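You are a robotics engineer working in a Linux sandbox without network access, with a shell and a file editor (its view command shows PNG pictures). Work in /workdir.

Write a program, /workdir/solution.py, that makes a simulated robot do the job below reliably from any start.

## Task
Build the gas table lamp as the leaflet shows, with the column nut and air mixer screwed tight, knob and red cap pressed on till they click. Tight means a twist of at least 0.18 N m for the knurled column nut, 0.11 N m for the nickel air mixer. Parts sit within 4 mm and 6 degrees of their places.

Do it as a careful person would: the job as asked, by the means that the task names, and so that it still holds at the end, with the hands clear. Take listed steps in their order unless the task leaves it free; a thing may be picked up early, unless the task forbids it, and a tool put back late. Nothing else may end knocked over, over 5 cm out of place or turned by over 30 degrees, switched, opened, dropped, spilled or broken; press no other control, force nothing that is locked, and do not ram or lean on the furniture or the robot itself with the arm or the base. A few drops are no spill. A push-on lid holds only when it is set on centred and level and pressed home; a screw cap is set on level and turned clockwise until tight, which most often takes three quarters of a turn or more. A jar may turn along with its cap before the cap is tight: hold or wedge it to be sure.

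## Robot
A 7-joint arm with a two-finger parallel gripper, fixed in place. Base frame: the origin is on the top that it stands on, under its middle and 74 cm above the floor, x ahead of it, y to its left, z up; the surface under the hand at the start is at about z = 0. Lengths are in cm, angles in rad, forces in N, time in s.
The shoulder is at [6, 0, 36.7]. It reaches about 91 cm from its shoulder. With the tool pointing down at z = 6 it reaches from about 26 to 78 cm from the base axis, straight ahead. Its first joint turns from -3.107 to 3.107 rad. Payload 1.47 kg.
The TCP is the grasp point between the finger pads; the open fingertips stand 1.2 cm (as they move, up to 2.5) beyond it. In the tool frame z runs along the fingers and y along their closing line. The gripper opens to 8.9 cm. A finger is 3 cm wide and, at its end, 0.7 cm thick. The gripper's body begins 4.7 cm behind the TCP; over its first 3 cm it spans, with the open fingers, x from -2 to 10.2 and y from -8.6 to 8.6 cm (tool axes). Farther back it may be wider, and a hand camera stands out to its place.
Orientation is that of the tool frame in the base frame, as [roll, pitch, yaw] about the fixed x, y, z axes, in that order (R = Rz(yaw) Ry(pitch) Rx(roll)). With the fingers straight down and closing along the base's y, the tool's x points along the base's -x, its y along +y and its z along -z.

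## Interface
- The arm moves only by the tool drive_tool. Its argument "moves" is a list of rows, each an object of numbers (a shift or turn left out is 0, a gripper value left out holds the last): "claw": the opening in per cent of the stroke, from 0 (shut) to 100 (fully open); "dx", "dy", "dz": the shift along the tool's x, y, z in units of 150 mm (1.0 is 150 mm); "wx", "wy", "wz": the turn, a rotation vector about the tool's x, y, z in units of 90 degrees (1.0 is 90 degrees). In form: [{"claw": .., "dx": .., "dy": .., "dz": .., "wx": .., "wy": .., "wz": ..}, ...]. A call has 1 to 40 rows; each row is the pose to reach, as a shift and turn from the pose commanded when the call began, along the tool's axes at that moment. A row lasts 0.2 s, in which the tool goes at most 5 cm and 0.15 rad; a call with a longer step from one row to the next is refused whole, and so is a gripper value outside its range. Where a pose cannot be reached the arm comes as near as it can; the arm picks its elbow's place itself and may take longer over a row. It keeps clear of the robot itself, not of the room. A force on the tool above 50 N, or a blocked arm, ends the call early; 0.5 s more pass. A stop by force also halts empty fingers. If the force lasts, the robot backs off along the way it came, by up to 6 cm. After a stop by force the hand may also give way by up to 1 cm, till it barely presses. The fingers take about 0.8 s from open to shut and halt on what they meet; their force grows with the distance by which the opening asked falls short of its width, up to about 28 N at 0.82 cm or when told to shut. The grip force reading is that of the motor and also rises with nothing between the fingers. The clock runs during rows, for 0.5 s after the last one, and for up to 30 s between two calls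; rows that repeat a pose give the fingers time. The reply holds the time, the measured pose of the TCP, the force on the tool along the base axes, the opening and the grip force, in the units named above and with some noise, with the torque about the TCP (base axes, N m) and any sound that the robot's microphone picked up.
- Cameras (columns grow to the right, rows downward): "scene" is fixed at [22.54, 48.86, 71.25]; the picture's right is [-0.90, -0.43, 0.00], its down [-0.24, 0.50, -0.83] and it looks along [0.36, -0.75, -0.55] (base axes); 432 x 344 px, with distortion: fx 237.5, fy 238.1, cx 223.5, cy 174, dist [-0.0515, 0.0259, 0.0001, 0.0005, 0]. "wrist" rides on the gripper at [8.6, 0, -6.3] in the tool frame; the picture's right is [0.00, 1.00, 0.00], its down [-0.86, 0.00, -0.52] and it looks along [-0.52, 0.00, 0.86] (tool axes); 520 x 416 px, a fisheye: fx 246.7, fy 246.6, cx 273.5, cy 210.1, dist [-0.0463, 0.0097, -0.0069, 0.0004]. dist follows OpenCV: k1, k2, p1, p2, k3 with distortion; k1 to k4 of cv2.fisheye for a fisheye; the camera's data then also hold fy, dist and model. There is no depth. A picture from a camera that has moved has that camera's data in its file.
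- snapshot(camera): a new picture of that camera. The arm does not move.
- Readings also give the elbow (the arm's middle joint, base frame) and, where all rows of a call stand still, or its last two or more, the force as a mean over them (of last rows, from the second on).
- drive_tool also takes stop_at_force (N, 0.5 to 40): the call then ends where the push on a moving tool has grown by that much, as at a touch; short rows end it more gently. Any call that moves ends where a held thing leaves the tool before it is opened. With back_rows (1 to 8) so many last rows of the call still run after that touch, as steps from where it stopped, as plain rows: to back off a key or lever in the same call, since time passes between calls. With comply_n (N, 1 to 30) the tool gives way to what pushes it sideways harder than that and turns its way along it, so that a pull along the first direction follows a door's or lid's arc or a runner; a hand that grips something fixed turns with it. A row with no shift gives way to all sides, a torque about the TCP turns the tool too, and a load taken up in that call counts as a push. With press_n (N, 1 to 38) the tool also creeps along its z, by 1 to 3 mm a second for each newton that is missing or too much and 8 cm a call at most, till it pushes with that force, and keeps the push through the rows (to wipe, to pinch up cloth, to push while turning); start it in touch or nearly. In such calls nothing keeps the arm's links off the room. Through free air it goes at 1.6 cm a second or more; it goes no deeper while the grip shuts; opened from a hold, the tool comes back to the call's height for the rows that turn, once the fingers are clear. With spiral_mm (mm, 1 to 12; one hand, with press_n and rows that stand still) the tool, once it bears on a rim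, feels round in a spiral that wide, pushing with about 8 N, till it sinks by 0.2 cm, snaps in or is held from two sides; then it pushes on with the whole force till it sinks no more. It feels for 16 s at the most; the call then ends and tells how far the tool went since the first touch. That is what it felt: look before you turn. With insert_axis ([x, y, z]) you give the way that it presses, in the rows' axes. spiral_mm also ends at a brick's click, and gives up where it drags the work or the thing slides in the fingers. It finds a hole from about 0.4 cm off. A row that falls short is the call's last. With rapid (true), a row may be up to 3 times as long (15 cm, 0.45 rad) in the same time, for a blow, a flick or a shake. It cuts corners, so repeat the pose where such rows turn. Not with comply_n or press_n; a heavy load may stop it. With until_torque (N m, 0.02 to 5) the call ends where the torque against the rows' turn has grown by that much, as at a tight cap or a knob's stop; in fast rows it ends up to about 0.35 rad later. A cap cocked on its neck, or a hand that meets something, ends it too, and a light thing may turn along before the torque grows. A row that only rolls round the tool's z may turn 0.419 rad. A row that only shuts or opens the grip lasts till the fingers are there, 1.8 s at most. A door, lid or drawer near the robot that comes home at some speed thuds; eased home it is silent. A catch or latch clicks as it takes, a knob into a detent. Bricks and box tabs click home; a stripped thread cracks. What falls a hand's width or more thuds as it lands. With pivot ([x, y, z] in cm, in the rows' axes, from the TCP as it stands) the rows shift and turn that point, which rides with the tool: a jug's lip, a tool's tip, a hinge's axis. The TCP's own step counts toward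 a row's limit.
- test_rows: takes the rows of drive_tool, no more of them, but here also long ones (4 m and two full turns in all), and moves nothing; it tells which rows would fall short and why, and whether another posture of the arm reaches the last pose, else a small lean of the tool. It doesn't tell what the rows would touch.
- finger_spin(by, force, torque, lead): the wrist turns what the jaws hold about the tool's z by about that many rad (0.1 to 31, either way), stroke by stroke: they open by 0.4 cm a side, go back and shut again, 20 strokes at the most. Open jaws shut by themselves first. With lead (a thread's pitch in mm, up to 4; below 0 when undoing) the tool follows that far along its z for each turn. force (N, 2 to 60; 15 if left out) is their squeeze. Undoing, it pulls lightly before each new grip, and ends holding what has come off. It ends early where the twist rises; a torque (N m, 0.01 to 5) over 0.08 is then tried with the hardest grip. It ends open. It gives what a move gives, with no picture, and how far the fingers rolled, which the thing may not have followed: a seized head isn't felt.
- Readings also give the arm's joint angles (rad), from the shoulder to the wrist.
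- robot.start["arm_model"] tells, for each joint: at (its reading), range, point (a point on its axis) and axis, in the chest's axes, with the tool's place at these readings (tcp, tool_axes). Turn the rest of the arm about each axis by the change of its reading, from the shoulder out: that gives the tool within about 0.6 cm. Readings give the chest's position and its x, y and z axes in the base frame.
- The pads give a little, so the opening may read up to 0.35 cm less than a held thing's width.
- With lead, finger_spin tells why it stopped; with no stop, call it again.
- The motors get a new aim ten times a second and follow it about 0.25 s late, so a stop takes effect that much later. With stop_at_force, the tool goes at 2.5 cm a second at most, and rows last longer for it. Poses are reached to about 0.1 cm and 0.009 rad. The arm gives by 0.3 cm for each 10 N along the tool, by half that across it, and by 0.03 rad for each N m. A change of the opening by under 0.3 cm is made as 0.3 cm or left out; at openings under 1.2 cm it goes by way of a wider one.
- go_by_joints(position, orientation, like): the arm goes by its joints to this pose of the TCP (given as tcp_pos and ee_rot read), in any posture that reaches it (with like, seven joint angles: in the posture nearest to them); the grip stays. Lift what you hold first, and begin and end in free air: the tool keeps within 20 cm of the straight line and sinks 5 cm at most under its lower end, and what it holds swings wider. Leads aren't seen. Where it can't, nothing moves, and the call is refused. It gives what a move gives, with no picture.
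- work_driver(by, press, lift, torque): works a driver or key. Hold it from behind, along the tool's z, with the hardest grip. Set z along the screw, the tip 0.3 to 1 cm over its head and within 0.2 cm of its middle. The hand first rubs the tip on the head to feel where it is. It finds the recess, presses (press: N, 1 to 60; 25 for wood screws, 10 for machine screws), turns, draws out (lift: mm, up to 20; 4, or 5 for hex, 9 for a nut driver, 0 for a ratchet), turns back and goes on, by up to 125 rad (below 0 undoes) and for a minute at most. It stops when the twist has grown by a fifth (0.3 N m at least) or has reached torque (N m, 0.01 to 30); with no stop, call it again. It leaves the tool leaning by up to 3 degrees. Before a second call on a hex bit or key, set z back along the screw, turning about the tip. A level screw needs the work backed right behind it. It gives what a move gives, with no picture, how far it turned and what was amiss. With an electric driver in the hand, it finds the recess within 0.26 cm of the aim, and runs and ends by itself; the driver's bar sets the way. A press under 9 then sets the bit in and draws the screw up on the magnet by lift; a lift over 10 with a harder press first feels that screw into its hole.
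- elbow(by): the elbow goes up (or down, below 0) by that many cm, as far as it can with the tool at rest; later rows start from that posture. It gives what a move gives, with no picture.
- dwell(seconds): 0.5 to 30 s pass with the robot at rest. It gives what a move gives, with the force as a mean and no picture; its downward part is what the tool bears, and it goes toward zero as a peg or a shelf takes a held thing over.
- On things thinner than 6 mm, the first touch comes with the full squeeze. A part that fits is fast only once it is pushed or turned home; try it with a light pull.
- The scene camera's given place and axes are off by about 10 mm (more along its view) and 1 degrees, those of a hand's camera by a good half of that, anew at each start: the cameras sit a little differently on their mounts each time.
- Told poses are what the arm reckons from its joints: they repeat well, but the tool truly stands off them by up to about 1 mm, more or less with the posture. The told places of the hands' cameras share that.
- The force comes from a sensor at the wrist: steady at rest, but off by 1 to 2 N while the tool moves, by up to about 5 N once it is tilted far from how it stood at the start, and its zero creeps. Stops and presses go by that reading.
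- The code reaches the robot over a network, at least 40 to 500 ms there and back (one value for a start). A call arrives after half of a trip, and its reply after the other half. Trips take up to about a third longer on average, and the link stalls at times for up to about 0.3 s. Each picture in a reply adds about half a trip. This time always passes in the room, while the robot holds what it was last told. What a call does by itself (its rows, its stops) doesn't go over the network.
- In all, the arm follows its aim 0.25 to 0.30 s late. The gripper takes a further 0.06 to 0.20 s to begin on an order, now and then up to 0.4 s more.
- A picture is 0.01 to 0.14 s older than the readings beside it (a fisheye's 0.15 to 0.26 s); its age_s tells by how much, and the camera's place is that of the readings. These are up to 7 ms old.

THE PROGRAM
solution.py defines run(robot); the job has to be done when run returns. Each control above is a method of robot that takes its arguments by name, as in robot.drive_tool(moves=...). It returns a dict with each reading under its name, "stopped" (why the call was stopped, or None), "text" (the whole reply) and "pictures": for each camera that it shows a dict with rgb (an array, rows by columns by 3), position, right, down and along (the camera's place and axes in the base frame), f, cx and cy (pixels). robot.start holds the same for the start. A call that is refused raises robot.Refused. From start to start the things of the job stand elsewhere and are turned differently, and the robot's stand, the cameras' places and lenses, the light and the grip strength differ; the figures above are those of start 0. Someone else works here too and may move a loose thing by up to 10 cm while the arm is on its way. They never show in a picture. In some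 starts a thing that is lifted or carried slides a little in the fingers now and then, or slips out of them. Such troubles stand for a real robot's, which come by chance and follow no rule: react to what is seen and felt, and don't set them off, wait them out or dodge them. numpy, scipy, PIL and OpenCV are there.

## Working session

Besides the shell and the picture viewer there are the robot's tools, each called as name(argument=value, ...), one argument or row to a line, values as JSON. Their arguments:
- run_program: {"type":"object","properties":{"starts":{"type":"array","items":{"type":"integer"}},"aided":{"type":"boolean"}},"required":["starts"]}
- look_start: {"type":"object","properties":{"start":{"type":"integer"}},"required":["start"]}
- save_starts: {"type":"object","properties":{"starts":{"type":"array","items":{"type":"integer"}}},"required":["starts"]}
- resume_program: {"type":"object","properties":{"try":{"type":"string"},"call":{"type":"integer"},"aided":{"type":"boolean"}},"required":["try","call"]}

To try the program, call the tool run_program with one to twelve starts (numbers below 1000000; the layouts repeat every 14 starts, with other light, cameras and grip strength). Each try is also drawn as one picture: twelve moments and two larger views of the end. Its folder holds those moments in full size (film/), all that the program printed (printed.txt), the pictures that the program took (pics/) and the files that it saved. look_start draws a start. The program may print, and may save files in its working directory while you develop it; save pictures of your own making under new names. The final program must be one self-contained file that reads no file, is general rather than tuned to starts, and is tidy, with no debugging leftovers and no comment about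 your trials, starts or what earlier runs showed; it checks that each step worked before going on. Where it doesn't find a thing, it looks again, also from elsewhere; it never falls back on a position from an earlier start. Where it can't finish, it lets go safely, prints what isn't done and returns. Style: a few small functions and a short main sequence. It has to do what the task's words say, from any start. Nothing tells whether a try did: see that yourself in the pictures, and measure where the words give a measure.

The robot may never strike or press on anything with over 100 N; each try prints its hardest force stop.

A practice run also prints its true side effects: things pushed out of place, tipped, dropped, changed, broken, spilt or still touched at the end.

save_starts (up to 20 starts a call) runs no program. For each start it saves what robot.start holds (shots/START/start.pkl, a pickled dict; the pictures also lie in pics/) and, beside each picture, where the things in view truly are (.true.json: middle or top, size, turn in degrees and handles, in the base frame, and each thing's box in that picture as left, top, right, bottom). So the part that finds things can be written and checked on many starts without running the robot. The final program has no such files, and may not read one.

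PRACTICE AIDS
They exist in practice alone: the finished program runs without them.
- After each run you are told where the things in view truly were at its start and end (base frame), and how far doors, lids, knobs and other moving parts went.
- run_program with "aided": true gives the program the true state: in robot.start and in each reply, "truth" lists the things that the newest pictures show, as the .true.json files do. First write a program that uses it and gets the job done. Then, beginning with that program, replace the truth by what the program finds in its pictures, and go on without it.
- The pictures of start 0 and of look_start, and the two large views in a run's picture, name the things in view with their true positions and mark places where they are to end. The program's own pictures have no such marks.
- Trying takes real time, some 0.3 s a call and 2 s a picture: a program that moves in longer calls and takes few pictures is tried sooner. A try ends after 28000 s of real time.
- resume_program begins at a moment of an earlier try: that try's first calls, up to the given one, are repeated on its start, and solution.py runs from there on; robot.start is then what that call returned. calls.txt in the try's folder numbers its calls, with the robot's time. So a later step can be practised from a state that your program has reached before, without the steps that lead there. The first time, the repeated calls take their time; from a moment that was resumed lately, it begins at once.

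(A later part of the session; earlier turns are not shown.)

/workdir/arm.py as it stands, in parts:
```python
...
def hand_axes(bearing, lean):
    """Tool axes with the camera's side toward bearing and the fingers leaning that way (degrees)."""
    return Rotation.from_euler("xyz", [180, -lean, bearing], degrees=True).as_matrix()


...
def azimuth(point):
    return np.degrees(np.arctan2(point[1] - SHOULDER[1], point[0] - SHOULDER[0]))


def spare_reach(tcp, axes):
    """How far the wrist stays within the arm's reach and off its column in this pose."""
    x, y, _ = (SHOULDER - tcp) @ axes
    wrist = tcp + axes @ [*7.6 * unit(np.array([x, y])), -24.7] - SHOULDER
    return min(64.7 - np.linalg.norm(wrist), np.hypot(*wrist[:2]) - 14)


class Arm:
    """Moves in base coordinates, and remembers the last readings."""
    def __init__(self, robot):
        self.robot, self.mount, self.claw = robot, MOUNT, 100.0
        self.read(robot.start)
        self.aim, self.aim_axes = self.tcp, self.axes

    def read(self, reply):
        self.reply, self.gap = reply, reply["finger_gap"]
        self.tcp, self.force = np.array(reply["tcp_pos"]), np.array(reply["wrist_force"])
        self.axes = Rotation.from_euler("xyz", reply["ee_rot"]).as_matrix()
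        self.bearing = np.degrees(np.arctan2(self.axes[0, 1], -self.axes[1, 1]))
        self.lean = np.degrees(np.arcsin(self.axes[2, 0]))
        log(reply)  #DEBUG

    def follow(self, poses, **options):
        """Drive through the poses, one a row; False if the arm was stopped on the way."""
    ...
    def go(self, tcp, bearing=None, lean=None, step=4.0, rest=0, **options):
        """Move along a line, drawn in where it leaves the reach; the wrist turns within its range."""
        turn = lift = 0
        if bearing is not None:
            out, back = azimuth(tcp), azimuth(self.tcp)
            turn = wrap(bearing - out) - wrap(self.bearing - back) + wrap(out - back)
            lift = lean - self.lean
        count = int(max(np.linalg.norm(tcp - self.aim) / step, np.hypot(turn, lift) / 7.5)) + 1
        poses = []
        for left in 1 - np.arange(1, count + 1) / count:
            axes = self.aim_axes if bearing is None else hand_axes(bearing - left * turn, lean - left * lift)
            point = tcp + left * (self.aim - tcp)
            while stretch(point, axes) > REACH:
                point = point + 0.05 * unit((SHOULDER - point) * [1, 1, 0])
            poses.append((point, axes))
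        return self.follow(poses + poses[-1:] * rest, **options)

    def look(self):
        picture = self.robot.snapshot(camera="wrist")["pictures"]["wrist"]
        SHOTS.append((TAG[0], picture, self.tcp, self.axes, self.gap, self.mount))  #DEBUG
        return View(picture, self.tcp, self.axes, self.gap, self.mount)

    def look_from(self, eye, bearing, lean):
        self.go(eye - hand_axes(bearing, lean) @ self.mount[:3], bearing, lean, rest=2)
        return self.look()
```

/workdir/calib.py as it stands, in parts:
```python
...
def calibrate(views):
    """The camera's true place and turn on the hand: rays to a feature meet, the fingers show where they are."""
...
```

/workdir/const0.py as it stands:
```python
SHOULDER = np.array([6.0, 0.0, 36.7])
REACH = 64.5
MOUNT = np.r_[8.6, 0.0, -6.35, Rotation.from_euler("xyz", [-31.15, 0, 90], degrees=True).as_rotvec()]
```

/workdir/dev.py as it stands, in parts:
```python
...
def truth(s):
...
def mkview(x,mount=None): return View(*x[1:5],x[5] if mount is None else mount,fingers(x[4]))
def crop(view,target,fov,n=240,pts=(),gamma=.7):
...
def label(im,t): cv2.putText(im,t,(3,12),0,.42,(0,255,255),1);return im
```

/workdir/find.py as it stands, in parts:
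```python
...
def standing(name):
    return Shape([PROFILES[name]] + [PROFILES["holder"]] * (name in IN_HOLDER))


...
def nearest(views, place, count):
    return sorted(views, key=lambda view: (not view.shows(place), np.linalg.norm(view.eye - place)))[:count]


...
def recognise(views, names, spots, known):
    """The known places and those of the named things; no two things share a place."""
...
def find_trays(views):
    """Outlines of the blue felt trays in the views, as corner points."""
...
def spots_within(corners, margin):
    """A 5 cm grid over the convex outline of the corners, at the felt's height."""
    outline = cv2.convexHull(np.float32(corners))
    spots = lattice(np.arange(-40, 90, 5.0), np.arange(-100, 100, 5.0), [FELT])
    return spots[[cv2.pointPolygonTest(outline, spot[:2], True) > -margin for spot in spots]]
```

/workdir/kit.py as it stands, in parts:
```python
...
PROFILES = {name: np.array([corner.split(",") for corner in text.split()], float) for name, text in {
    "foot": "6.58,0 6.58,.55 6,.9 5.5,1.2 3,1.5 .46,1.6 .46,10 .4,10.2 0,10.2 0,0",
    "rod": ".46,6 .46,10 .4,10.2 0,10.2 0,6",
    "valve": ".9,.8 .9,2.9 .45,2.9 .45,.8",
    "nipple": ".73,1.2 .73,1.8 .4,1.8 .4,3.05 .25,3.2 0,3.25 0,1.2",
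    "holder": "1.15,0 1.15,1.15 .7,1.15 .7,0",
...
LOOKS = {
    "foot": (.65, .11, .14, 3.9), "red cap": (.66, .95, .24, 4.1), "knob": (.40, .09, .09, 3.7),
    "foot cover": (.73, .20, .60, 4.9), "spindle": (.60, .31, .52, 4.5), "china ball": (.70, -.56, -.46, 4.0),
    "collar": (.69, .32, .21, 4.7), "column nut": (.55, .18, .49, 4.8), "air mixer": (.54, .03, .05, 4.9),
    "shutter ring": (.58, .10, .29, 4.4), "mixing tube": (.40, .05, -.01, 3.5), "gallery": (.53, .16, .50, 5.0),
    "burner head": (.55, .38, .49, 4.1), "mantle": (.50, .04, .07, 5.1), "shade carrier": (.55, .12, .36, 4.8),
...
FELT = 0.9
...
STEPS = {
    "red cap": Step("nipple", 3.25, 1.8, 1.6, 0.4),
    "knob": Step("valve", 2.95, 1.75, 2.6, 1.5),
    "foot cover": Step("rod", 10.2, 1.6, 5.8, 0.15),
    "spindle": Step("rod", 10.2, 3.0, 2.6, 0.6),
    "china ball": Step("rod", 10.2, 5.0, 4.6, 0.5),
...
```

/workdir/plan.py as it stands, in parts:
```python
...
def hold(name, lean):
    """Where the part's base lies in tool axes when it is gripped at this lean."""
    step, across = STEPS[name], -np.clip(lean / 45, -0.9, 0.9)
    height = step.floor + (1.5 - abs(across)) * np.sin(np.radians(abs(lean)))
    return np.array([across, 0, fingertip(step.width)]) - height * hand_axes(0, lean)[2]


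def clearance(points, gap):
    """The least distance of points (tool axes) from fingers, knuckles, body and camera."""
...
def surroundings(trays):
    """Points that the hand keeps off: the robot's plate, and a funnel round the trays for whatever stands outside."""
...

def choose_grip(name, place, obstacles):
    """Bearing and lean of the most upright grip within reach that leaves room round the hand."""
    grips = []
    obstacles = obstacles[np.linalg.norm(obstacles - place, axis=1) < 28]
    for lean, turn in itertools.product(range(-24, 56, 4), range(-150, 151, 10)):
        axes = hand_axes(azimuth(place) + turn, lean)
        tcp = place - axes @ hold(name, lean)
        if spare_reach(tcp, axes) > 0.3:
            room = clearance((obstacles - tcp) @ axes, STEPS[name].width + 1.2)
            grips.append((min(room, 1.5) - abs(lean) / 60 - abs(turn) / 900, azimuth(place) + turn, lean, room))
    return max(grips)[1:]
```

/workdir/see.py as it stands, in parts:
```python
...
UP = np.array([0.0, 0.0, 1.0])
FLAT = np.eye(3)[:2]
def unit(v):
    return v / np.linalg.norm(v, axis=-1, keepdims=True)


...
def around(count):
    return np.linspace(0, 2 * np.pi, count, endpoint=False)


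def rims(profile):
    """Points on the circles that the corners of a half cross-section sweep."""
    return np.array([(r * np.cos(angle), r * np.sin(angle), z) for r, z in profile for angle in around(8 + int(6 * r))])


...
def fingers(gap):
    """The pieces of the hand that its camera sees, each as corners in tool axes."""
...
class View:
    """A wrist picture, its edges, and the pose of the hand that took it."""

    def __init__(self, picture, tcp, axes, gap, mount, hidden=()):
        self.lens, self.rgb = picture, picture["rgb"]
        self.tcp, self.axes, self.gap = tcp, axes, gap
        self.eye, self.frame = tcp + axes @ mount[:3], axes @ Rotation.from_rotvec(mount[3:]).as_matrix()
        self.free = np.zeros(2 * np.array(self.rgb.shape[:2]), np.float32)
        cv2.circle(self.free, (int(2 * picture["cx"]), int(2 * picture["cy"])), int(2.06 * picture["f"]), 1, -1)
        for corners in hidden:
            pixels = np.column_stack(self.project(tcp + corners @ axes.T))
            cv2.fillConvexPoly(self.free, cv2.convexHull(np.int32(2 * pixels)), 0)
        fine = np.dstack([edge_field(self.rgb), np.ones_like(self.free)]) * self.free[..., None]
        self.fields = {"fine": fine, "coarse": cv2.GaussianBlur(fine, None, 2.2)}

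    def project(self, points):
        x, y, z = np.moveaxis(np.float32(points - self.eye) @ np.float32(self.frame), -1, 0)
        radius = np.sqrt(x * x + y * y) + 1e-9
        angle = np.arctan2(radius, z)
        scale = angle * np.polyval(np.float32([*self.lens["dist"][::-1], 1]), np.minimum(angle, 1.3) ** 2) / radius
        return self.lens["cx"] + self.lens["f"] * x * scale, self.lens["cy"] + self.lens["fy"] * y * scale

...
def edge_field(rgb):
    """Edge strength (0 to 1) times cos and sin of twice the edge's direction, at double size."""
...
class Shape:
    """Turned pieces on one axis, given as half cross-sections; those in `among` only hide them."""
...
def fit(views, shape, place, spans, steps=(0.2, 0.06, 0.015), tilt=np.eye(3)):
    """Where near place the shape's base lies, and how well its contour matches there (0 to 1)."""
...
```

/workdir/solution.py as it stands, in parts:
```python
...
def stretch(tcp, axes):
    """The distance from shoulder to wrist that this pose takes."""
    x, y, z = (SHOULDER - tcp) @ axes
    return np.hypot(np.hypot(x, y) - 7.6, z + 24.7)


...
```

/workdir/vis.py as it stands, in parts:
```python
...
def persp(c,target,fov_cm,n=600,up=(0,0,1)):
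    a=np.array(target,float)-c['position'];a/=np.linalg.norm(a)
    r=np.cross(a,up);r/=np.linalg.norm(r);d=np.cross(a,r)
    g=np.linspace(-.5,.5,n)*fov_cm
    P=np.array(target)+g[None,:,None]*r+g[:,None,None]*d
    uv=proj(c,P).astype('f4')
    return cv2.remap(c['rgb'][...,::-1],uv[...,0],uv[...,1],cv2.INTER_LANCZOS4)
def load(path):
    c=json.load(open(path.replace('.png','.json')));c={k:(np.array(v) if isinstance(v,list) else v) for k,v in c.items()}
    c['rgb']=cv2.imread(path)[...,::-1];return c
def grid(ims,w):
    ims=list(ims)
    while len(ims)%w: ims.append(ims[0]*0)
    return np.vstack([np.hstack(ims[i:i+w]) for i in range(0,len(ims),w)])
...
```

```bash
cd /workdir && python3 - <<'E'
s=open('/workdir/arm.py').read()
s=s.replace('''            while stretch(point, axes) > REACH:
                point = point + 0.05 * unit((SHOULDER - point) * [1, 1, 0])
''','''            outward = (point - SHOULDER) * [1, 1, 0]
            while spare_reach(point, axes) < 0:
                point = point + 0.05 * unit(outward) * (1 if np.linalg.norm(outward) < 40 else -1)
''')
s=s.replace("self.robot, self.mount, self.claw = robot, MOUNT, 100.0","self.robot, self.mount, self.claw, self.load = robot, MOUNT, 100.0, []")
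s=s.replace("self.gap, self.mount))  #DEBUG","self.gap, self.mount, self.load, reply.get('truth')))  #DEBUG")
s=s.replace('''        picture = self.robot.snapshot(camera="wrist")["pictures"]["wrist"]
''','''        reply = self.robot.snapshot(camera="wrist")
        picture = reply["pictures"]["wrist"]
''')
s=s.replace("return View(picture, self.tcp, self.axes, self.gap, self.mount)","return View(picture, self.tcp, self.axes, self.gap, self.mount, fingers(self.gap))")
s=s.replace('''    def look(self):''','''    def jaws(self, gap):
        self.claw = min(100.0, gap / 0.0888)
        self.follow([(self.aim, self.aim_axes)])

    def look(self):''')
open('/workdir/arm.py','w').write(s)
s=open('/workdir/see.py').read()
a=s.index('    def __init__(self, picture');b=s.index('    def project')
s=s[:a]+'''    def __init__(self, picture, tcp, axes, gap, mount, hidden=()):
        self.lens, self.rgb = picture, picture["rgb"]
        self.tcp, self.axes, self.gap = tcp, axes, gap
        self.eye, self.frame = tcp + axes @ mount[:3], axes @ Rotation.from_rotvec(mount[3:]).as_matrix()
        self.edges = edge_field(self.rgb)
        self.free = np.zeros(self.edges.shape[:2], np.float32)
        cv2.circle(self.free, (int(2 * picture["cx"]), int(2 * picture["cy"])), int(2.06 * picture["f"]), 1, -1)
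        self.hide(*(tcp + corners @ axes.T for corners in hidden))

    def hide(self, *bodies):
        """Leave out what these convex bodies (points) cover."""
        for points in bodies:
            cv2.fillConvexPoly(self.free, cv2.convexHull(np.int32(2 * np.column_stack(self.project(points)))), 0)
        fine = np.dstack([self.edges * self.free[..., None], self.free])
        self.fields = {"fine": fine, "coarse": cv2.GaussianBlur(fine, None, 2.2)}

'''+s[b:]
open('/workdir/see.py','w').write(s)
E
cat > dbg.py <<'E'
import pickle, time, os  #DEBUG
np.set_printoptions(precision=2, suppress=True, linewidth=200)  #DEBUG
SHOTS, TAG, LOG, MERITS, CALLS = [], [""], [], [], [0]  #DEBUG
def log(r): LOG.append(f"   {CALLS[0]} {TAG[0]} t={r['time']} {r['tcp_pos']} {r['ee_rot']} F={r['wrist_force']} M={r['moment']} g={r['finger_gap']} {r['grip_force']} " + " | ".join(l for l in r['text'].split('\n') if l.split(':')[0] not in ('time','tcp_pos','ee_rot','wrist_force','moment','finger_gap','grip_force','joint angles','elbow','chest position','chest axes','mean force') and not l.startswith('joints allow')))  #DEBUG
def note(*a): LOG.append(f"* {CALLS[0]} {TAG[0]} " + " ".join(f"{x:.2f}" if isinstance(x, (float, np.floating)) else str(x) for x in a))  #DEBUG
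def dump(): pickle.dump(SHOTS, open('shots.pkl', 'wb')); open('log.txt', 'w').write('\n'.join(LOG)+'\n')  #DEBUG
class Counted:  #DEBUG
    def __init__(s, r): s.r, s.start, s.Refused = r, r.start, r.Refused  #DEBUG
    def __getattr__(s, k): CALLS[0] += 1; return getattr(s.r, k)  #DEBUG
E
cat > job.py <<'E'

# ---------------------------------------------------------------- the job

class Trouble(Exception):
    """A step did not work."""


class Bench:
    """Where the things stand, and which of them are on the lamp."""

    def __init__(self, places, trays):
        self.places, self.built, self.fixed = places, [], surroundings(trays)

    def obstacles(self, but):
        return np.vstack([self.fixed] + [place + rims(PROFILES[name]) for name, place in self.places.items() if name != but])

    def on_lamp(self, name):
        """The shape of a piece of the lamp, among the others on its axis; heights count from the table."""
        pieces = {key: PROFILES[key] + [0, self.places[key][2]] for key in ["foot", name, *self.built]
                  if np.linalg.norm((self.places[key] - self.places[name])[:2]) < 2}
        return Shape([pieces.pop(name)], pieces.values())


def find_fittings(views, foot):
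    """Rod, valve and nipple of the foot; the last two stand on opposite sides."""
    fittings = {"valve": (standing("valve"), 6.2), "nipple": (standing("nipple"), -5.2)}
    tries = [{name: fit(views, shape, foot + out * np.array([np.cos(turn), np.sin(turn), 0]), 0.3 * FLAT, (0.1,))
              for name, (shape, out) in fittings.items()} for turn in around(72)]
    best = max(tries, key=lambda fits: sum(score for _, score in fits.values()))
    return {"rod": foot, **{name: place for name, (place, _) in best.items()}}


def survey(arm):
    """Find the trays, calibrate the camera and recognise the parts."""
    views, ahead = [], azimuth(arm.tcp)
    for turn in (0, 35, -35, 70, -70):
        views.append(arm.look_from(SHOULDER + 48 * hand_axes(ahead + turn, 0)[:, 0] + 7 * UP, ahead + turn, 10))
        trays = sorted(find_trays(views), key=lambda tray: np.linalg.norm(tray.mean(0)))
        if len(trays) == 2 and len(views) > 1:
            break
    else:
        raise Trouble("the two trays are not to be seen")
    middle = np.r_[np.mean(trays, (0, 1)), 22]
    for turn in (-140, -70, 0, 70, 140):
        arm.go(middle, azimuth(middle) + turn, 0, rest=2)
        views.append(arm.look())
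    for (tray, lean), turn in itertools.product(zip(trays, (0, 25)), (40, 0, -40)):
        centre = np.r_[tray.mean(0), 28]
        eye = centre + 8 * hand_axes(azimuth(centre) + 3 * turn, 0)[:, 0]
        views.append(arm.look_from(eye, azimuth(centre) + turn, lean))
    arm.mount = calibrate(views)
    views = [View(view.lens, view.tcp, view.axes, view.gap, arm.mount, fingers(view.gap)) for view in views]
    places = recognise(views, LOOKS, spots_within(np.vstack(trays), 1), {})
    note(arm.mount, len(places), sorted((round(float(m), 2), n) for m, n, p, a, f in MERITS if a and f)[:3])  #DEBUG
    places.update(find_fittings(nearest(views, places["foot"], 6), places["foot"]))
    return Bench(places, trays)


def travel(arm, bench, tcp, bearing, lean, hang):
    """Go up, across and down; hang is how far the hand or its load reaches below the TCP."""
    top = max(place[2] + PROFILES[name][:, 1].max() for name, place in bench.places.items())
    height = top + hang + 2.5
    ok = arm.go(np.r_[arm.aim[:2], max(height, arm.aim[2])])
    ok = ok and arm.go(np.r_[tcp[:2], max(height, tcp[2])], bearing, lean, rest=2)
    if not (ok and (tcp[2] >= height or arm.go(tcp, bearing, lean, rest=2))):
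        raise Trouble("the arm was stopped on its way")


def two_views(arm, bench, name, tcp, bearing, lean, hang):
    """Pictures from a free place nearby, best with the camera over the TCP's place, and from there."""
    axes, level, obstacles = hand_axes(bearing, lean), hand_axes(bearing, 0), bench.obstacles(None)
    asides = [tcp + level @ shift for shift in ((-8, 0, 0), (-5, 5, 0), (-5, -5, 0), (0, 6, 0), (0, -6, 0), (0, 0, -6))]
    aside = max(asides, key=lambda spot: min(1, spare_reach(spot, axes) + 1, clearance((obstacles - spot) @ axes, arm.claw * 0.0888)))
    travel(arm, bench, aside, bearing, lean, hang)
    first = arm.look()
    arm.go(tcp, bearing, lean, rest=2)
    return [first, arm.look()]


def settle(arm, grip, place):
    """Bring the point grip (tool axes) over place; the joints move in steps, so it may take several goes."""
    for _ in range(6):
        miss = place - arm.tcp - arm.axes @ grip
        if np.hypot(*miss[:2]) < 0.03 and abs(miss[2]) < 0.1:
            break
        arm.go(arm.aim + miss * (1 if np.linalg.norm(miss) > 0.3 else 0.7), step=1.0, rest=1)


def pick(arm, bench, name):
    """Take the part from where it stands; gives its base in tool axes."""
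    step, place = STEPS[name], bench.places[name]
    bearing, lean, room = choose_grip(name, place, bench.obstacles(name))
    axes, grip = hand_axes(bearing, lean), hold(name, lean)
    rise = (PROFILES[name][:, 1].max() - step.floor + 2.5) * UP
    arm.claw = min(100, (step.width + 1.2) / 0.0888)
    TAG[0] = name + ":pick"  #DEBUG
    views = two_views(arm, bench, name, place - axes @ grip + rise, bearing, lean, 3)
    note(bearing, lean, room, place)  #DEBUG
    for vs in (views[:1], views[1:]): note("single", *fit(vs, standing(name), place, 0.6 * FLAT))  #DEBUG
    place, score = fit(views, standing(name), place, np.diag([0.6, 0.6, 0.2]))
    note("stereo", place, score)  #DEBUG
    place[2] = FELT
    arm.go(place - axes @ grip + 0.4 * UP, bearing, lean, step=0.5, stop_at_force=6)
    arm.go(place - axes @ grip, bearing, lean, step=0.15, rest=1, stop_at_force=4)
    arm.jaws(0)
    note("gap", arm.gap)  #DEBUG
    grip = (place - arm.tcp) @ arm.axes * [1, 0, 1]
    upright = arm.axes.T
    TAG[0] = name + ":held"  #DEBUG
    view = arm.look()
    seen, score = fit([view], standing(name), arm.tcp + arm.axes @ grip, 0.4 * FLAT)
    note("grip", grip, "seen", (seen - arm.tcp) @ arm.axes, score)  #DEBUG
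    del bench.places[name]
    arm.go(arm.aim + 2 * UP, step=0.4)
    return grip, lean


def put(arm, bench, name, grip, lean):
    step = STEPS[name]
    goal = np.r_[bench.places[step.onto][:2], step.seat]
    bearing, lean, room = choose_grip(name, goal, bench.obstacles(name), [lean])
    axes = hand_axes(bearing, lean)
    top = max(place[2] + PROFILES[key][:, 1].max() for key, place in bench.places.items() if np.linalg.norm((place - goal)[:2]) < 2)
    TAG[0] = name + ":put"  #DEBUG
    views = two_views(arm, bench, name, np.r_[goal[:2], top + 2] - axes @ grip, bearing, lean, -(axes @ grip)[2])
    seen, score = fit(views[1:], Shape([PROFILES[name]]), arm.tcp + arm.axes @ grip, 0.4 * FLAT)
    note(bearing, room, "seen", (seen - arm.tcp) @ arm.axes, score, "gap", arm.gap)  #DEBUG
    for view in views:
        view.hide(view.tcp + view.axes @ grip + rims(PROFILES[name]) * [1.05, 1.05, 1] - 0.05 * UP)
    shape = bench.on_lamp(step.onto)
    for vs in (views[:1], views[1:]): note("single", *fit(vs, shape, goal * [1, 1, 0], 0.4 * FLAT))  #DEBUG
    axis, score = fit(views, shape, goal * [1, 1, 0], np.diag([0.4, 0.4, 0.4]))
    note("stereo", axis, score, "was", goal)  #DEBUG
    axis[2] = 0
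    TAG[0] = name + ":lower"  #DEBUG
    for attempt, shift in enumerate([(0, 0)] + [(r * np.cos(a), r * np.sin(a)) for r, n in ((0.07, 6), (0.14, 10)) for a in around(n)]):
        settle(arm, grip, axis + [*shift, step.entry + 0.3])
        went = arm.go(arm.aim - 0.85 * UP, step=0.1, stop_at_force=3)
        note("enter", attempt, went, arm.tcp + arm.axes @ grip - axis, arm.force)  #DEBUG
        if went or name in SCREWED:
            break
    else:
        raise Trouble(f"the {name} does not go on")
    if name in SCREWED:
        arm.look()
        arm.go(arm.aim - 1.0 * UP, step=0.1, stop_at_force=3)
        arm.read(arm.robot.finger_spin(by=30, force=15, torque=SCREWED[name], lead=1.5))
        note("spin", arm.tcp + arm.axes @ grip - axis, arm.reply["text"][-300:])  #DEBUG
        arm.aim, arm.aim_axes = arm.tcp, arm.axes
    else:
        lowest = 3.6 if name == "foot cover" else step.seat - 0.5
        base = (arm.tcp + arm.axes @ grip)[2]
        if base > lowest + 1.3:
            arm.go(arm.aim + (lowest + 1 - base) * UP, step=0.3, stop_at_force=8)
        base = (arm.tcp + arm.axes @ grip)[2]
        went = arm.go(arm.aim + (lowest - base) * UP, step=0.1, stop_at_force=4)
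        note("seat", went, arm.tcp + arm.axes @ grip - axis, arm.force)  #DEBUG
    if name in PRESSED:
        arm.follow([(arm.aim, arm.aim_axes)] * 10, press_n=36, insert_axis=[float(v) for v in -arm.axes[2]])
        note("pressed", arm.tcp + arm.axes @ grip - axis, arm.force)  #DEBUG
    arm.jaws(step.width + 1.0)
    bench.places[name] = axis + step.seat * UP
    bench.built.append(name)
    TAG[0] = name + ":check"  #DEBUG
    arm.go(arm.aim + (max(top - step.seat, PROFILES[name][:, 1].max()) - step.floor + 2) * UP, step=1.0, rest=2)
    note("check", *fit([arm.look()], bench.on_lamp(name), axis, [0.6 * UP, 0.3 * arm.axes[:, 1]]))  #DEBUG


SCREWED = {"column nut": 0.26, "air mixer": 0.16}
PRESSED = ("red cap", "knob")


def run(robot):
    robot = Counted(robot)  #DEBUG
    arm = Arm(robot)
    try:
        if RESUME: CALLS[0], arm.mount, arm.claw, state = pickle.load(open(RESUME, "rb")); bench = Bench.__new__(Bench); bench.__dict__ = state  #DEBUG
        else:  #DEBUG
            bench = survey(arm)
        for name in STEPS:
            if name in bench.built: continue  #DEBUG
            pickle.dump((CALLS[0], arm.mount, arm.claw, bench.__dict__), open(f"state_{name.replace(' ', '_')}_{CALLS[0]}.pkl", "wb"))  #DEBUG
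            if name == UNTIL: break  #DEBUG
            put(arm, bench, name, *pick(arm, bench, name))
    except Trouble as trouble:
        print(trouble)
    finally:
        dump()
E
python3 - <<'E'
s=open('/workdir/plan.py').read()
s=s.replace("def choose_grip(name, place, obstacles):","def choose_grip(name, place, obstacles, leans=range(-24, 56, 4)):").replace("product(range(-24, 56, 4),","product(leans,")
open('/workdir/plan.py','w').write(s)
E
cat > mk.sh <<'E'
#!/bin/bash
# usage: mk.sh [resume_state] [until]
cd /workdir
( cat see.py const0.py dbg.py; echo "RESUME, UNTIL = '${1:+/workdir/$1}', '$2'  #DEBUG"; cat arm.py kit.py calib.py find.py plan.py job.py ) > solution.py
python3 -m py_compile solution.py
E
chmod +x mk.sh; ./mk.sh "" "china ball"
```

```text
(no output)
```

run_program(
  starts=[0],
  aided=true,
)

```text
start 0: the program ran to its end; ended at 302 s after 167 calls; force stops 0; side effects: tl key is still touched; picture: runs/008_start0/film.png
truly, at the start (base frame, cm): table lamp foot middle [33.2, -40.5, 5.1], turned -91.0 degrees; brass foot cover middle [19.0, -22.6, 1.6], turned -97.0 degrees; bronze spindle middle [19.2, -53.7, 1.9], turned -90.0 degrees; blue china ball middle [33.3, -61.0, 2.4], turned -90.0 degrees; copper collar middle [19.2, -60.3, 1.4], turned -90.0 degrees; air shutter ring middle [26.2, -60.3, 1.7], turned -90.0 degrees; blued mixing tube middle [40.1, -73.6, 3.3], turned -90.0 degrees; pierced gallery middle [29.0, -23.7, 1.8], turned -97.0 degrees; bronze burner head middle [26.2, -66.9, 1.9], turned -90.0 degrees; white lamp mantle middle [33.1, -73.6, 3.4], turned -90.0 degrees; shade carrier middle [23.1, -8.6, 1.5], turned -97.0 degrees; glass chimney middle [40.9, -62.4, 5.9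], turned -90.0 degrees; green glass shade middle [38.2, -10.4, 4.3], turned -97.0 degrees; nickel shade crown middle [38.9, -24.9, 1.5], turned -97.0 degrees; copper smoke cowl middle [36.7, -53.8, 2.5], turned -90.0 degrees; knurled column nut middle [19.2, -66.9, 2.2], turned -90.0 degrees
truly, at the end (base frame, cm): table lamp foot middle [33.2, -40.5, 5.1], turned -91.0 degrees; brass foot cover middle [19.0, -22.6, 1.6], turned -97.0 degrees; bronze spindle middle [19.2, -53.7, 1.9], turned -90.0 degrees; blue china ball middle [33.3, -61.0, 2.4], turned -90.0 degrees; copper collar middle [19.2, -60.3, 1.4], turned -90.0 degrees; air shutter ring middle [26.2, -60.3, 1.7], turned -90.0 degrees; pierced gallery middle [29.0, -23.7, 1.8], turned -97.0 degrees; bronze burner head middle [26.2, -66.9, 1.9], turned -90.0 degrees; white lamp mantle middle [33.1, -73.6, 3.4], turned -90.0 degrees; shade carrier middle [23.1, -8.6, 1.5], turned -97.0 degrees; glass chimney middle [40.9, -62.4, 5.9], turned -90.0 degrees; green glass shade middle [38.2, -10.4, 4.3], turned -97.0 degrees; nickel shade crown middle [38.9, -24.9, 1.5], turned -97.0 degrees; copper smoke cowl middle [36.7, -53.8, 2.5], turned -90.0 degrees; knurled column nut middle [22.1, -66.1, 2.2], turned -90.0 degrees; nickel air mixer middle [26.2, -53.7, 2.3], turned -90.0 degrees
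the knob does not go on
```

```bash
cd /workdir; grep '^\*' runs/008_start0/log.txt | cut -c1-150 | head -32; sed -n 14,48p runs/008_start0/log.txt | grep -v '^\*' | cut -c1-260
```

```text
* 26  [ 8.11  0.51 -6.71 -0.43 -0.44  1.54] 19 [(0.75, 'knob'), (0.77, 'chimney'), (0.8, 'mixing tube')]
* 32 red cap:pick -34.73 16 1.57 [ 26.09 -73.6    0.9 ]
* 32 red cap:pick single [ 26.12 -73.56   0.9 ] 0.71
* 32 red cap:pick single [ 26.22 -73.55   0.9 ] 0.52
* 32 red cap:pick stereo [ 26.14 -73.55   0.86] 0.58
* 35 red cap:pick gap 1.33
* 36 red cap:held grip [-0.51 -0.    3.19] seen [-0.58  0.23  3.17] 0.08
* 43 red cap:put -61.11 0.71 seen [-0.52 -0.1   3.19] 0.18 gap 1.33
* 43 red cap:put single [ 33.48 -33.93   0.  ] 0.46
* 43 red cap:put single [ 33.28 -33.83   0.  ] 0.35
* 43 red cap:put stereo [ 33.36 -33.96   0.26] 0.38 was [ 33.38 -33.94   1.8 ]
* 50 red cap:lower enter 0 True [-0.02  0.04  2.69] [ 0.1  0.2 -0.1]
* 52 red cap:lower seat False [-0.01  0.02  2.14] [0.1 0.  0.8]
* 53 red cap:lower pressed [ 0.15 -0.17  1.07] [-5.9  7.2 35.6]
* 56 red cap:check check [ 33.41 -33.93   0.35] 0.47
* 62 knob:pick -139.85 20 1.58 [ 19.14 -73.44   0.9 ]
* 62 knob:pick single [ 19.11 -73.49   0.9 ] 0.40
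* 62 knob:pick single [ 19.11 -73.5    0.9 ] 0.35
* 62 knob:pick stereo [ 19.11 -73.5    0.88] 0.38
* 65 knob:pick gap 2.59
* 66 knob:held grip [-1.08 -0.    4.32] seen [-0.86  0.03  4.4 ] 0.24
* 73 knob:put -69.06 1.01 seen [-0.98  0.02  4.36] 0.35 gap 2.59
* 73 knob:put single [ 33.15 -45.29   0.  ] 0.44
* 73 knob:put single [ 33.1  -45.28   0.  ] 0.29
* 73 knob:put stereo [ 33.1  -45.31   0.18] 0.38 was [ 33.18 -45.34   1.75]
* 76 knob:lower enter 0 False [ 0.11 -0.01  2.65] [0.  0.  0.8]
* 79 knob:lower enter 1 False [ 0.09 -0.    2.67] [0.1 0.2 1.1]
* 86 knob:lower enter 2 False [ 0.11 -0.01  2.65] [0.  0.2 0.8]
* 93 knob:lower enter 3 False [-0.01  0.04  2.68] [ 0.5 -0.5  0.9]
* 100 knob:lower enter 4 False [ 0.02 -0.02  2.65] [0.1 0.1 1.1]
* 107 knob:lower enter 5 False [ 0.03 -0.03  2.72] [-0.2  0.1 -0.1]
* 114 knob:lower enter 6 False [ 0.   -0.05  2.75] [-0.2  0.1 -0.2]
   25  t=54.4 [24.77, -57.93, 18.56] [-3.135, -0.436, -1.899] F=[0.2, -0.1, 0.2] M=[0.03, 0.02, -0.02] g=8.88 0.0 
   27 red cap:pick t=73.2 [24.78, -57.94, 18.55] [-3.135, -0.436, -1.899] F=[0.2, 0.2, 0.2] M=[-0.01, 0.02, -0.01] g=2.77 0.1 
   28 red cap:pick t=76.5 [19.16, -68.85, 16.44] [3.14, -0.281, -0.606] F=[0.0, 0.3, 0.1] M=[-0.05, 0.01, -0.02] g=2.77 0.0 
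   29 red cap:pick t=78.5 [19.24, -68.84, 8.01] [-3.141, -0.277, -0.606] F=[0.0, 0.1, 0.1] M=[0.0, 0.0, -0.02] g=2.77 0.1 
   31 red cap:pick t=80.9 [25.8, -73.42, 8.08] [-3.141, -0.277, -0.606] F=[0.1, 0.1, 0.0] M=[-0.01, 0.02, -0.02] g=2.77 0.1 
   33 red cap:pick t=84.2 [25.9, -73.31, 4.5] [-3.141, -0.277, -0.606] F=[0.1, 0.1, -0.1] M=[-0.01, 0.01, -0.01] g=2.77 0.1 
   34 red cap:pick t=86.0 [25.81, -73.34, 4.08] [-3.141, -0.277, -0.606] F=[0.3, 0.0, 0.2] M=[0.02, 0.05, -0.01] g=2.77 0.1 
   35 red cap:pick t=87.7 [25.81, -73.35, 4.11] [-3.141, -0.279, -0.606] F=[0.4, -0.2, 0.3] M=[0.02, 0.06, -0.01] g=1.33 28.3 
   37 red cap:held t=90.5 [25.84, -73.32, 6.11] [-3.141, -0.277, -0.606] F=[0.0, 0.5, -0.2] M=[-0.07, 0.0, -0.04] g=1.33 28.2 
   38 red cap:put t=92.3 [25.78, -73.33, 16.63] [-3.141, -0.279, -0.606] F=[0.3, -0.1, 0.4] M=[0.01, 0.07, -0.01] g=1.33 27.7 
   39 red cap:put t=96.0 [29.33, -26.55, 16.54] [-3.141, -0.283, -1.065] F=[0.1, 0.2, 0.0] M=[-0.03, 0.01, -0.01] g=1.33 27.7 
   40 red cap:put t=99.2 [29.34, -26.64, 8.43] [3.14, -0.281, -1.067] F=[0.0, 0.1, 0.2] M=[0.0, 0.0, -0.01] g=1.33 28.0 
   42 red cap:put t=101.6 [33.28, -33.61, 8.5] [-3.14, -0.281, -1.068] F=[0.0, 0.0, 0.0] M=[0.01, -0.01, -0.01] g=1.33 27.6 
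   44 red cap:lower t=104.0 [33.08, -33.61, 6.69] [-3.14, -0.281, -1.068] F=[0.2, 0.2, -0.4] M=[-0.03, 0.02, -0.02] g=1.63 28.0 
   45 red cap:lower t=105.3 [33.09, -33.61, 6.7] [-3.14, -0.281, -1.068] F=[0.3, 0.2, -0.2] M=[-0.02, 0.03, -0.03] g=1.66 27.6 
   46 red cap:lower t=106.7 [33.26, -33.64, 6.78] [-3.14, -0.281, -1.068] F=[0.0, 0.1, 0.0] M=[-0.01, 0.0, -0.01] g=1.66 28.2 
   47 red cap:lower t=108.0 [33.18, -33.53, 6.78] [-3.14, -0.281, -1.068] F=[0.0, 0.2, -0.3] M=[-0.04, 0.0, -0.02] g=1.66 28.4 
   48 red cap:lower t=109.3 [33.15, -33.7, 6.77] [-3.14, -0.281, -1.068] F=[0.0, 0.5, -0.1] M=[-0.07, 0.01, -0.03] g=1.66 28.3 
   49 red cap:lower t=110.7 [33.17, -33.54, 6.76] [-3.14, -0.281, -1.068] F=[0.0, 0.1, 0.0] M=[0.0, -0.01, -0.01] g=1.66 28.2 
   50 red cap:lower t=113.4 [33.15, -33.58, 5.9] [-3.14, -0.281, -1.068] F=[0.1, 0.2, -0.1] M=[0.03, 0.0, 0.01] g=1.66 28.4 
   51 red cap:lower t=114.8 [33.16, -33.6, 5.54] [-3.14, -0.281, -1.068] F=[0.0, 0.1, 0.2] M=[-0.01, 0.01, 0.0] g=1.66 27.7 
   52 red cap:lower t=116.5 [33.16, -33.6, 5.35] [-3.14, -0.281, -1.068] F=[0.1, 0.0, 0.8] M=[-0.01, 0.01, -0.02] g=1.66 27.9 stopped in row 3: the force on the tool changed by as much as was asked; the commanded pose now lies on the row's line, as far along a
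```

View /workdir/runs/008_start0/film.png

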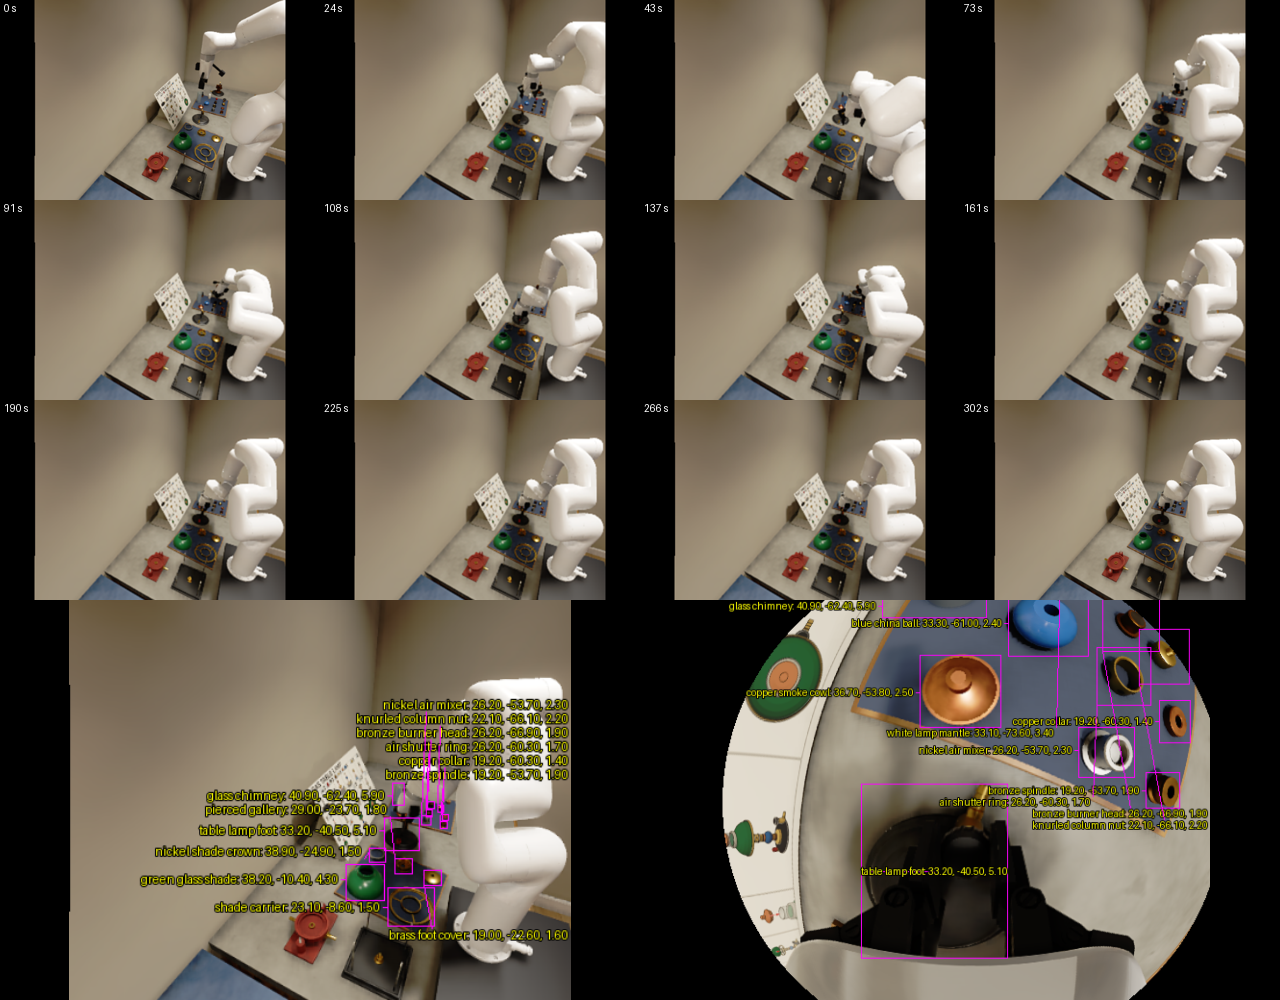

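```bash
cd /workdir && cat > lg.sh <<'E'
#!/bin/bash
# lg.sh run from to
awk -v a=$2 -v b=$3 '{n=($1=="*")?$2:$1; if(n>=a&&n<=b)print}' /workdir/runs/$1/log.txt | sed 's/the force on the tool changed by as much as was asked; the commanded pose now lies on the row.s line, as far along as the tool got/FSTOP/; s/, / /g; s/  */ /g' | cut -c1-${4:-330}
E
chmod +x lg.sh; ./lg.sh 008_start0 52 55; ./lg.sh 008_start0 74 77; ./lg.sh 008_start0 114 114
cat > sh.py <<'E'
exec(open('dev.py').read())
# sh.py run pattern [n]
S=pickle.load(open(f'runs/{sys.argv[1]}/shots.pkl','rb'));import re
ims=[]
for i,x in enumerate(S):
    if re.search(sys.argv[2],x[0]):
        v=mkview(x);fov=float(sys.argv[3]) if len(sys.argv)>3 else 10
        ims.append(label(crop(v,v.tcp+v.axes@[0,0,4],fov,260),f'{i} {x[0]}'))
cv2.imwrite('v/a.png',grid(ims,min(len(ims),6)))
E
python3 sh.py 008_start0 ':' 9; python3 - <<'E'
import pickle
for i,x in enumerate(pickle.load(open('/workdir/runs/008_start0/shots.pkl','rb'))):
    print(i,x[0],[t['centre'] for t in x[7] if 'nut' in t['name']],end='; ')
E
```

```text
 52 red cap:lower t=116.5 [33.16 -33.6 5.35] [-3.14 -0.281 -1.068] F=[0.1 0.0 0.8] M=[-0.01 0.01 -0.02] g=1.66 27.9 stopped in row 3: FSTOP
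* 52 red cap:lower seat False [-0.01 0.02 2.14] [0.1 0. 0.8]
 53 red cap:lower t=119.4 [33.29 -33.76 4.27] [-3.136 -0.293 -1.07] F=[-5.9 7.2 35.6] M=[0.08 0.17 -0.02] g=1.63 27.5 heard: snap
* 53 red cap:lower pressed [ 0.15 -0.17 1.07] [-5.9 7.2 35.6]
 54 red cap:lower t=121.2 [33.26 -33.74 4.27] [-3.138 -0.293 -1.07] F=[0.2 0.1 0.5] M=[0.02 0.02 -0.02] g=2.55 0.0 
 55 red cap:check t=123.3 [33.23 -33.6 6.18] [-3.138 -0.279 -1.069] F=[0.0 -0.1 -0.2] M=[0.01 -0.01 -0.01] g=2.55 0.1 
 74 knob:lower t=154.7 [32.87 -44.9 7.7] [3.14 -0.351 -1.208] F=[-0.2 -0.1 0.0] M=[0.02 -0.02 0.0] g=2.59 28.0 
 75 knob:lower t=156.0 [32.96 -44.86 7.69] [3.14 -0.351 -1.208] F=[0.1 -0.1 -0.3] M=[0.02 0.01 -0.02] g=2.59 28.3 
 76 knob:lower t=158.8 [33.04 -44.88 7.08] [3.14 -0.351 -1.208] F=[0.0 0.0 0.8] M=[-0.02 0.01 -0.02] g=2.59 28.2 stopped in row 9: FSTOP
* 76 knob:lower enter 0 False [ 0.11 -0.01 2.65] [0. 0. 0.8]
 77 knob:lower t=160.1 [32.91 -44.9 7.66] [3.14 -0.351 -1.208] F=[0.3 0.2 0.0] M=[-0.01 0.03 -0.02] g=2.59 28.0 
 114 knob:lower t=218.0 [32.94 -44.93 7.18] [3.14 -0.349 -1.208] F=[-0.2 0.1 -0.2] M=[-0.02 -0.02 0.0] g=2.59 27.8 stopped in row 8: FSTOP
* 114 knob:lower enter 6 False [ 0. -0.05 2.75] [-0.2 0.1 -0.2]
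0  [[19.2, -66.9, 2.2]]; 1  [[19.2, -66.9, 2.2]]; 2  [[19.2, -66.9, 2.2]]; 3  [[19.2, -66.9, 2.2]]; 4  [[19.2, -66.9, 2.2]]; 5  [[19.2, -66.9, 2.2]]; 6  [[19.2, -66.9, 2.2]]; 7  [[19.2, -66.9, 2.2]]; 8  [[19.2, -66.9, 2.2]]; 9  [[19.2, -66.9, 2.2]]; 10  [[19.2, -66.9, 2.2]]; 11  [[19.2, -66.9, 2.2]]; 12  [[19.2, -66.9, 2.2]]; 13 red cap:pick [[22.1, -66.1, 2.2]]; 14 red cap:pick [[22.1, -66.1, 2.2]]; 15 red cap:held [[22.1, -66.1, 2.2]]; 16 red cap:put [[22.1, -66.1, 2.2]]; 17 red cap:put [[22.1, -66.1, 2.2]]; 18 red cap:check [[22.1, -66.1, 2.2]]; 19 knob:pick [[22.1, -66.1, 2.2]]; 20 knob:pick [[22.1, -66.1, 2.2]]; 21 knob:held [[22.1, -66.1, 2.2]]; 22 knob:put [[22.1, -66.1, 2.2]]; 23 knob:put [[22.1, -66.1, 2.2]]; 
```

View /workdir/v/a.png

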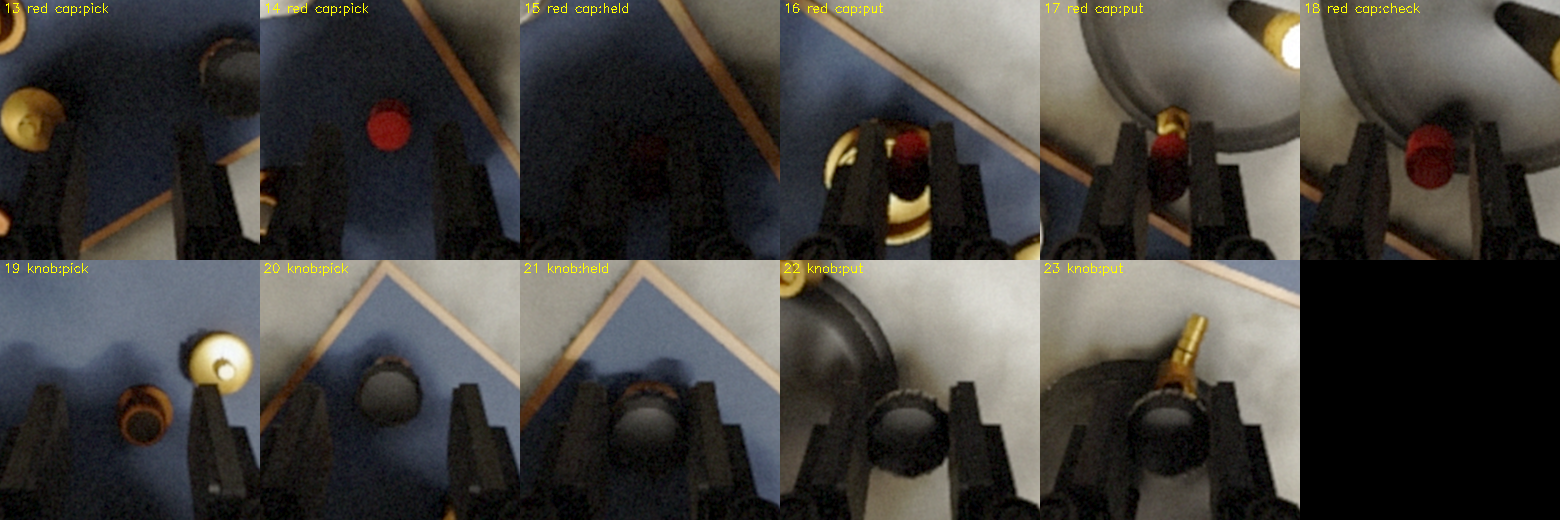

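```bash
cd /workdir && grep 'knob:lower enter' runs/008_start0/log.txt | cut -c18-62 | tail -10; cat > t_v.py <<'E'
exec(open('dev.py').read())
S=pickle.load(open(f'runs/008_start0/shots.pkl','rb'));T=truth(0)
ims=[label(crop(mkview(S[i]),T[n]+[0,0,z],5,300),f'{i} {n}') for i,n,z in((22,'valve',2.5),(23,'valve',2.5),(16,'nipple',2.5),(18,'nipple',2.5),(22,'nipple',2.5),(13,'knob',1.5),(15,'knob',1.5),(23,'knob',.5))]
import vis
C=[]
for f in sorted(glob.glob('runs/00[3-6]_start0/shots.pkl')):
    for n,r,rr in pickle.load(open(f,'rb')):
        if 'wrist' in r['pictures']: C.append({k:(np.array(v) if isinstance(v,list) else v) for k,v in r['pictures']['wrist'].items()})
t=np.array([58,-28,19.]);C.sort(key=lambda c:np.linalg.norm(c['position']-t)+100*(unit(t-c['position'])@c['along']<.7))
cv2.imwrite('v/a.png',np.hstack([grid(ims,4),vis.persp(C[0],t,20,600)]))
E
python3 t_v.py
```

```text
enter 7 False [ 0.2  -0.02  2.82] [-0.1  0.  
enter 8 False [0.04 0.06 2.71] [-0.2 -1.1 -0.
enter 9 False [0.03 0.08 2.74] [ 0.  -0.4 -0.
enter 10 False [0.   0.05 2.64] [ 0.8 -0.9  0
enter 11 False [-0.02  0.05  2.64] [ 0.1 -0.3
enter 12 False [-0.02  0.03  2.68] [ 1.  -0.3
enter 13 False [-0.03 -0.03  2.76] [0.7 0.2 0
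enter 14 False [-0.01 -0.03  2.73] [1.3 0.9 0
enter 15 False [ 0.04 -0.07  2.75] [ 0.1 -0.4
enter 16 False [ 0.1  -0.07  2.77] [-0.2  0.2
```

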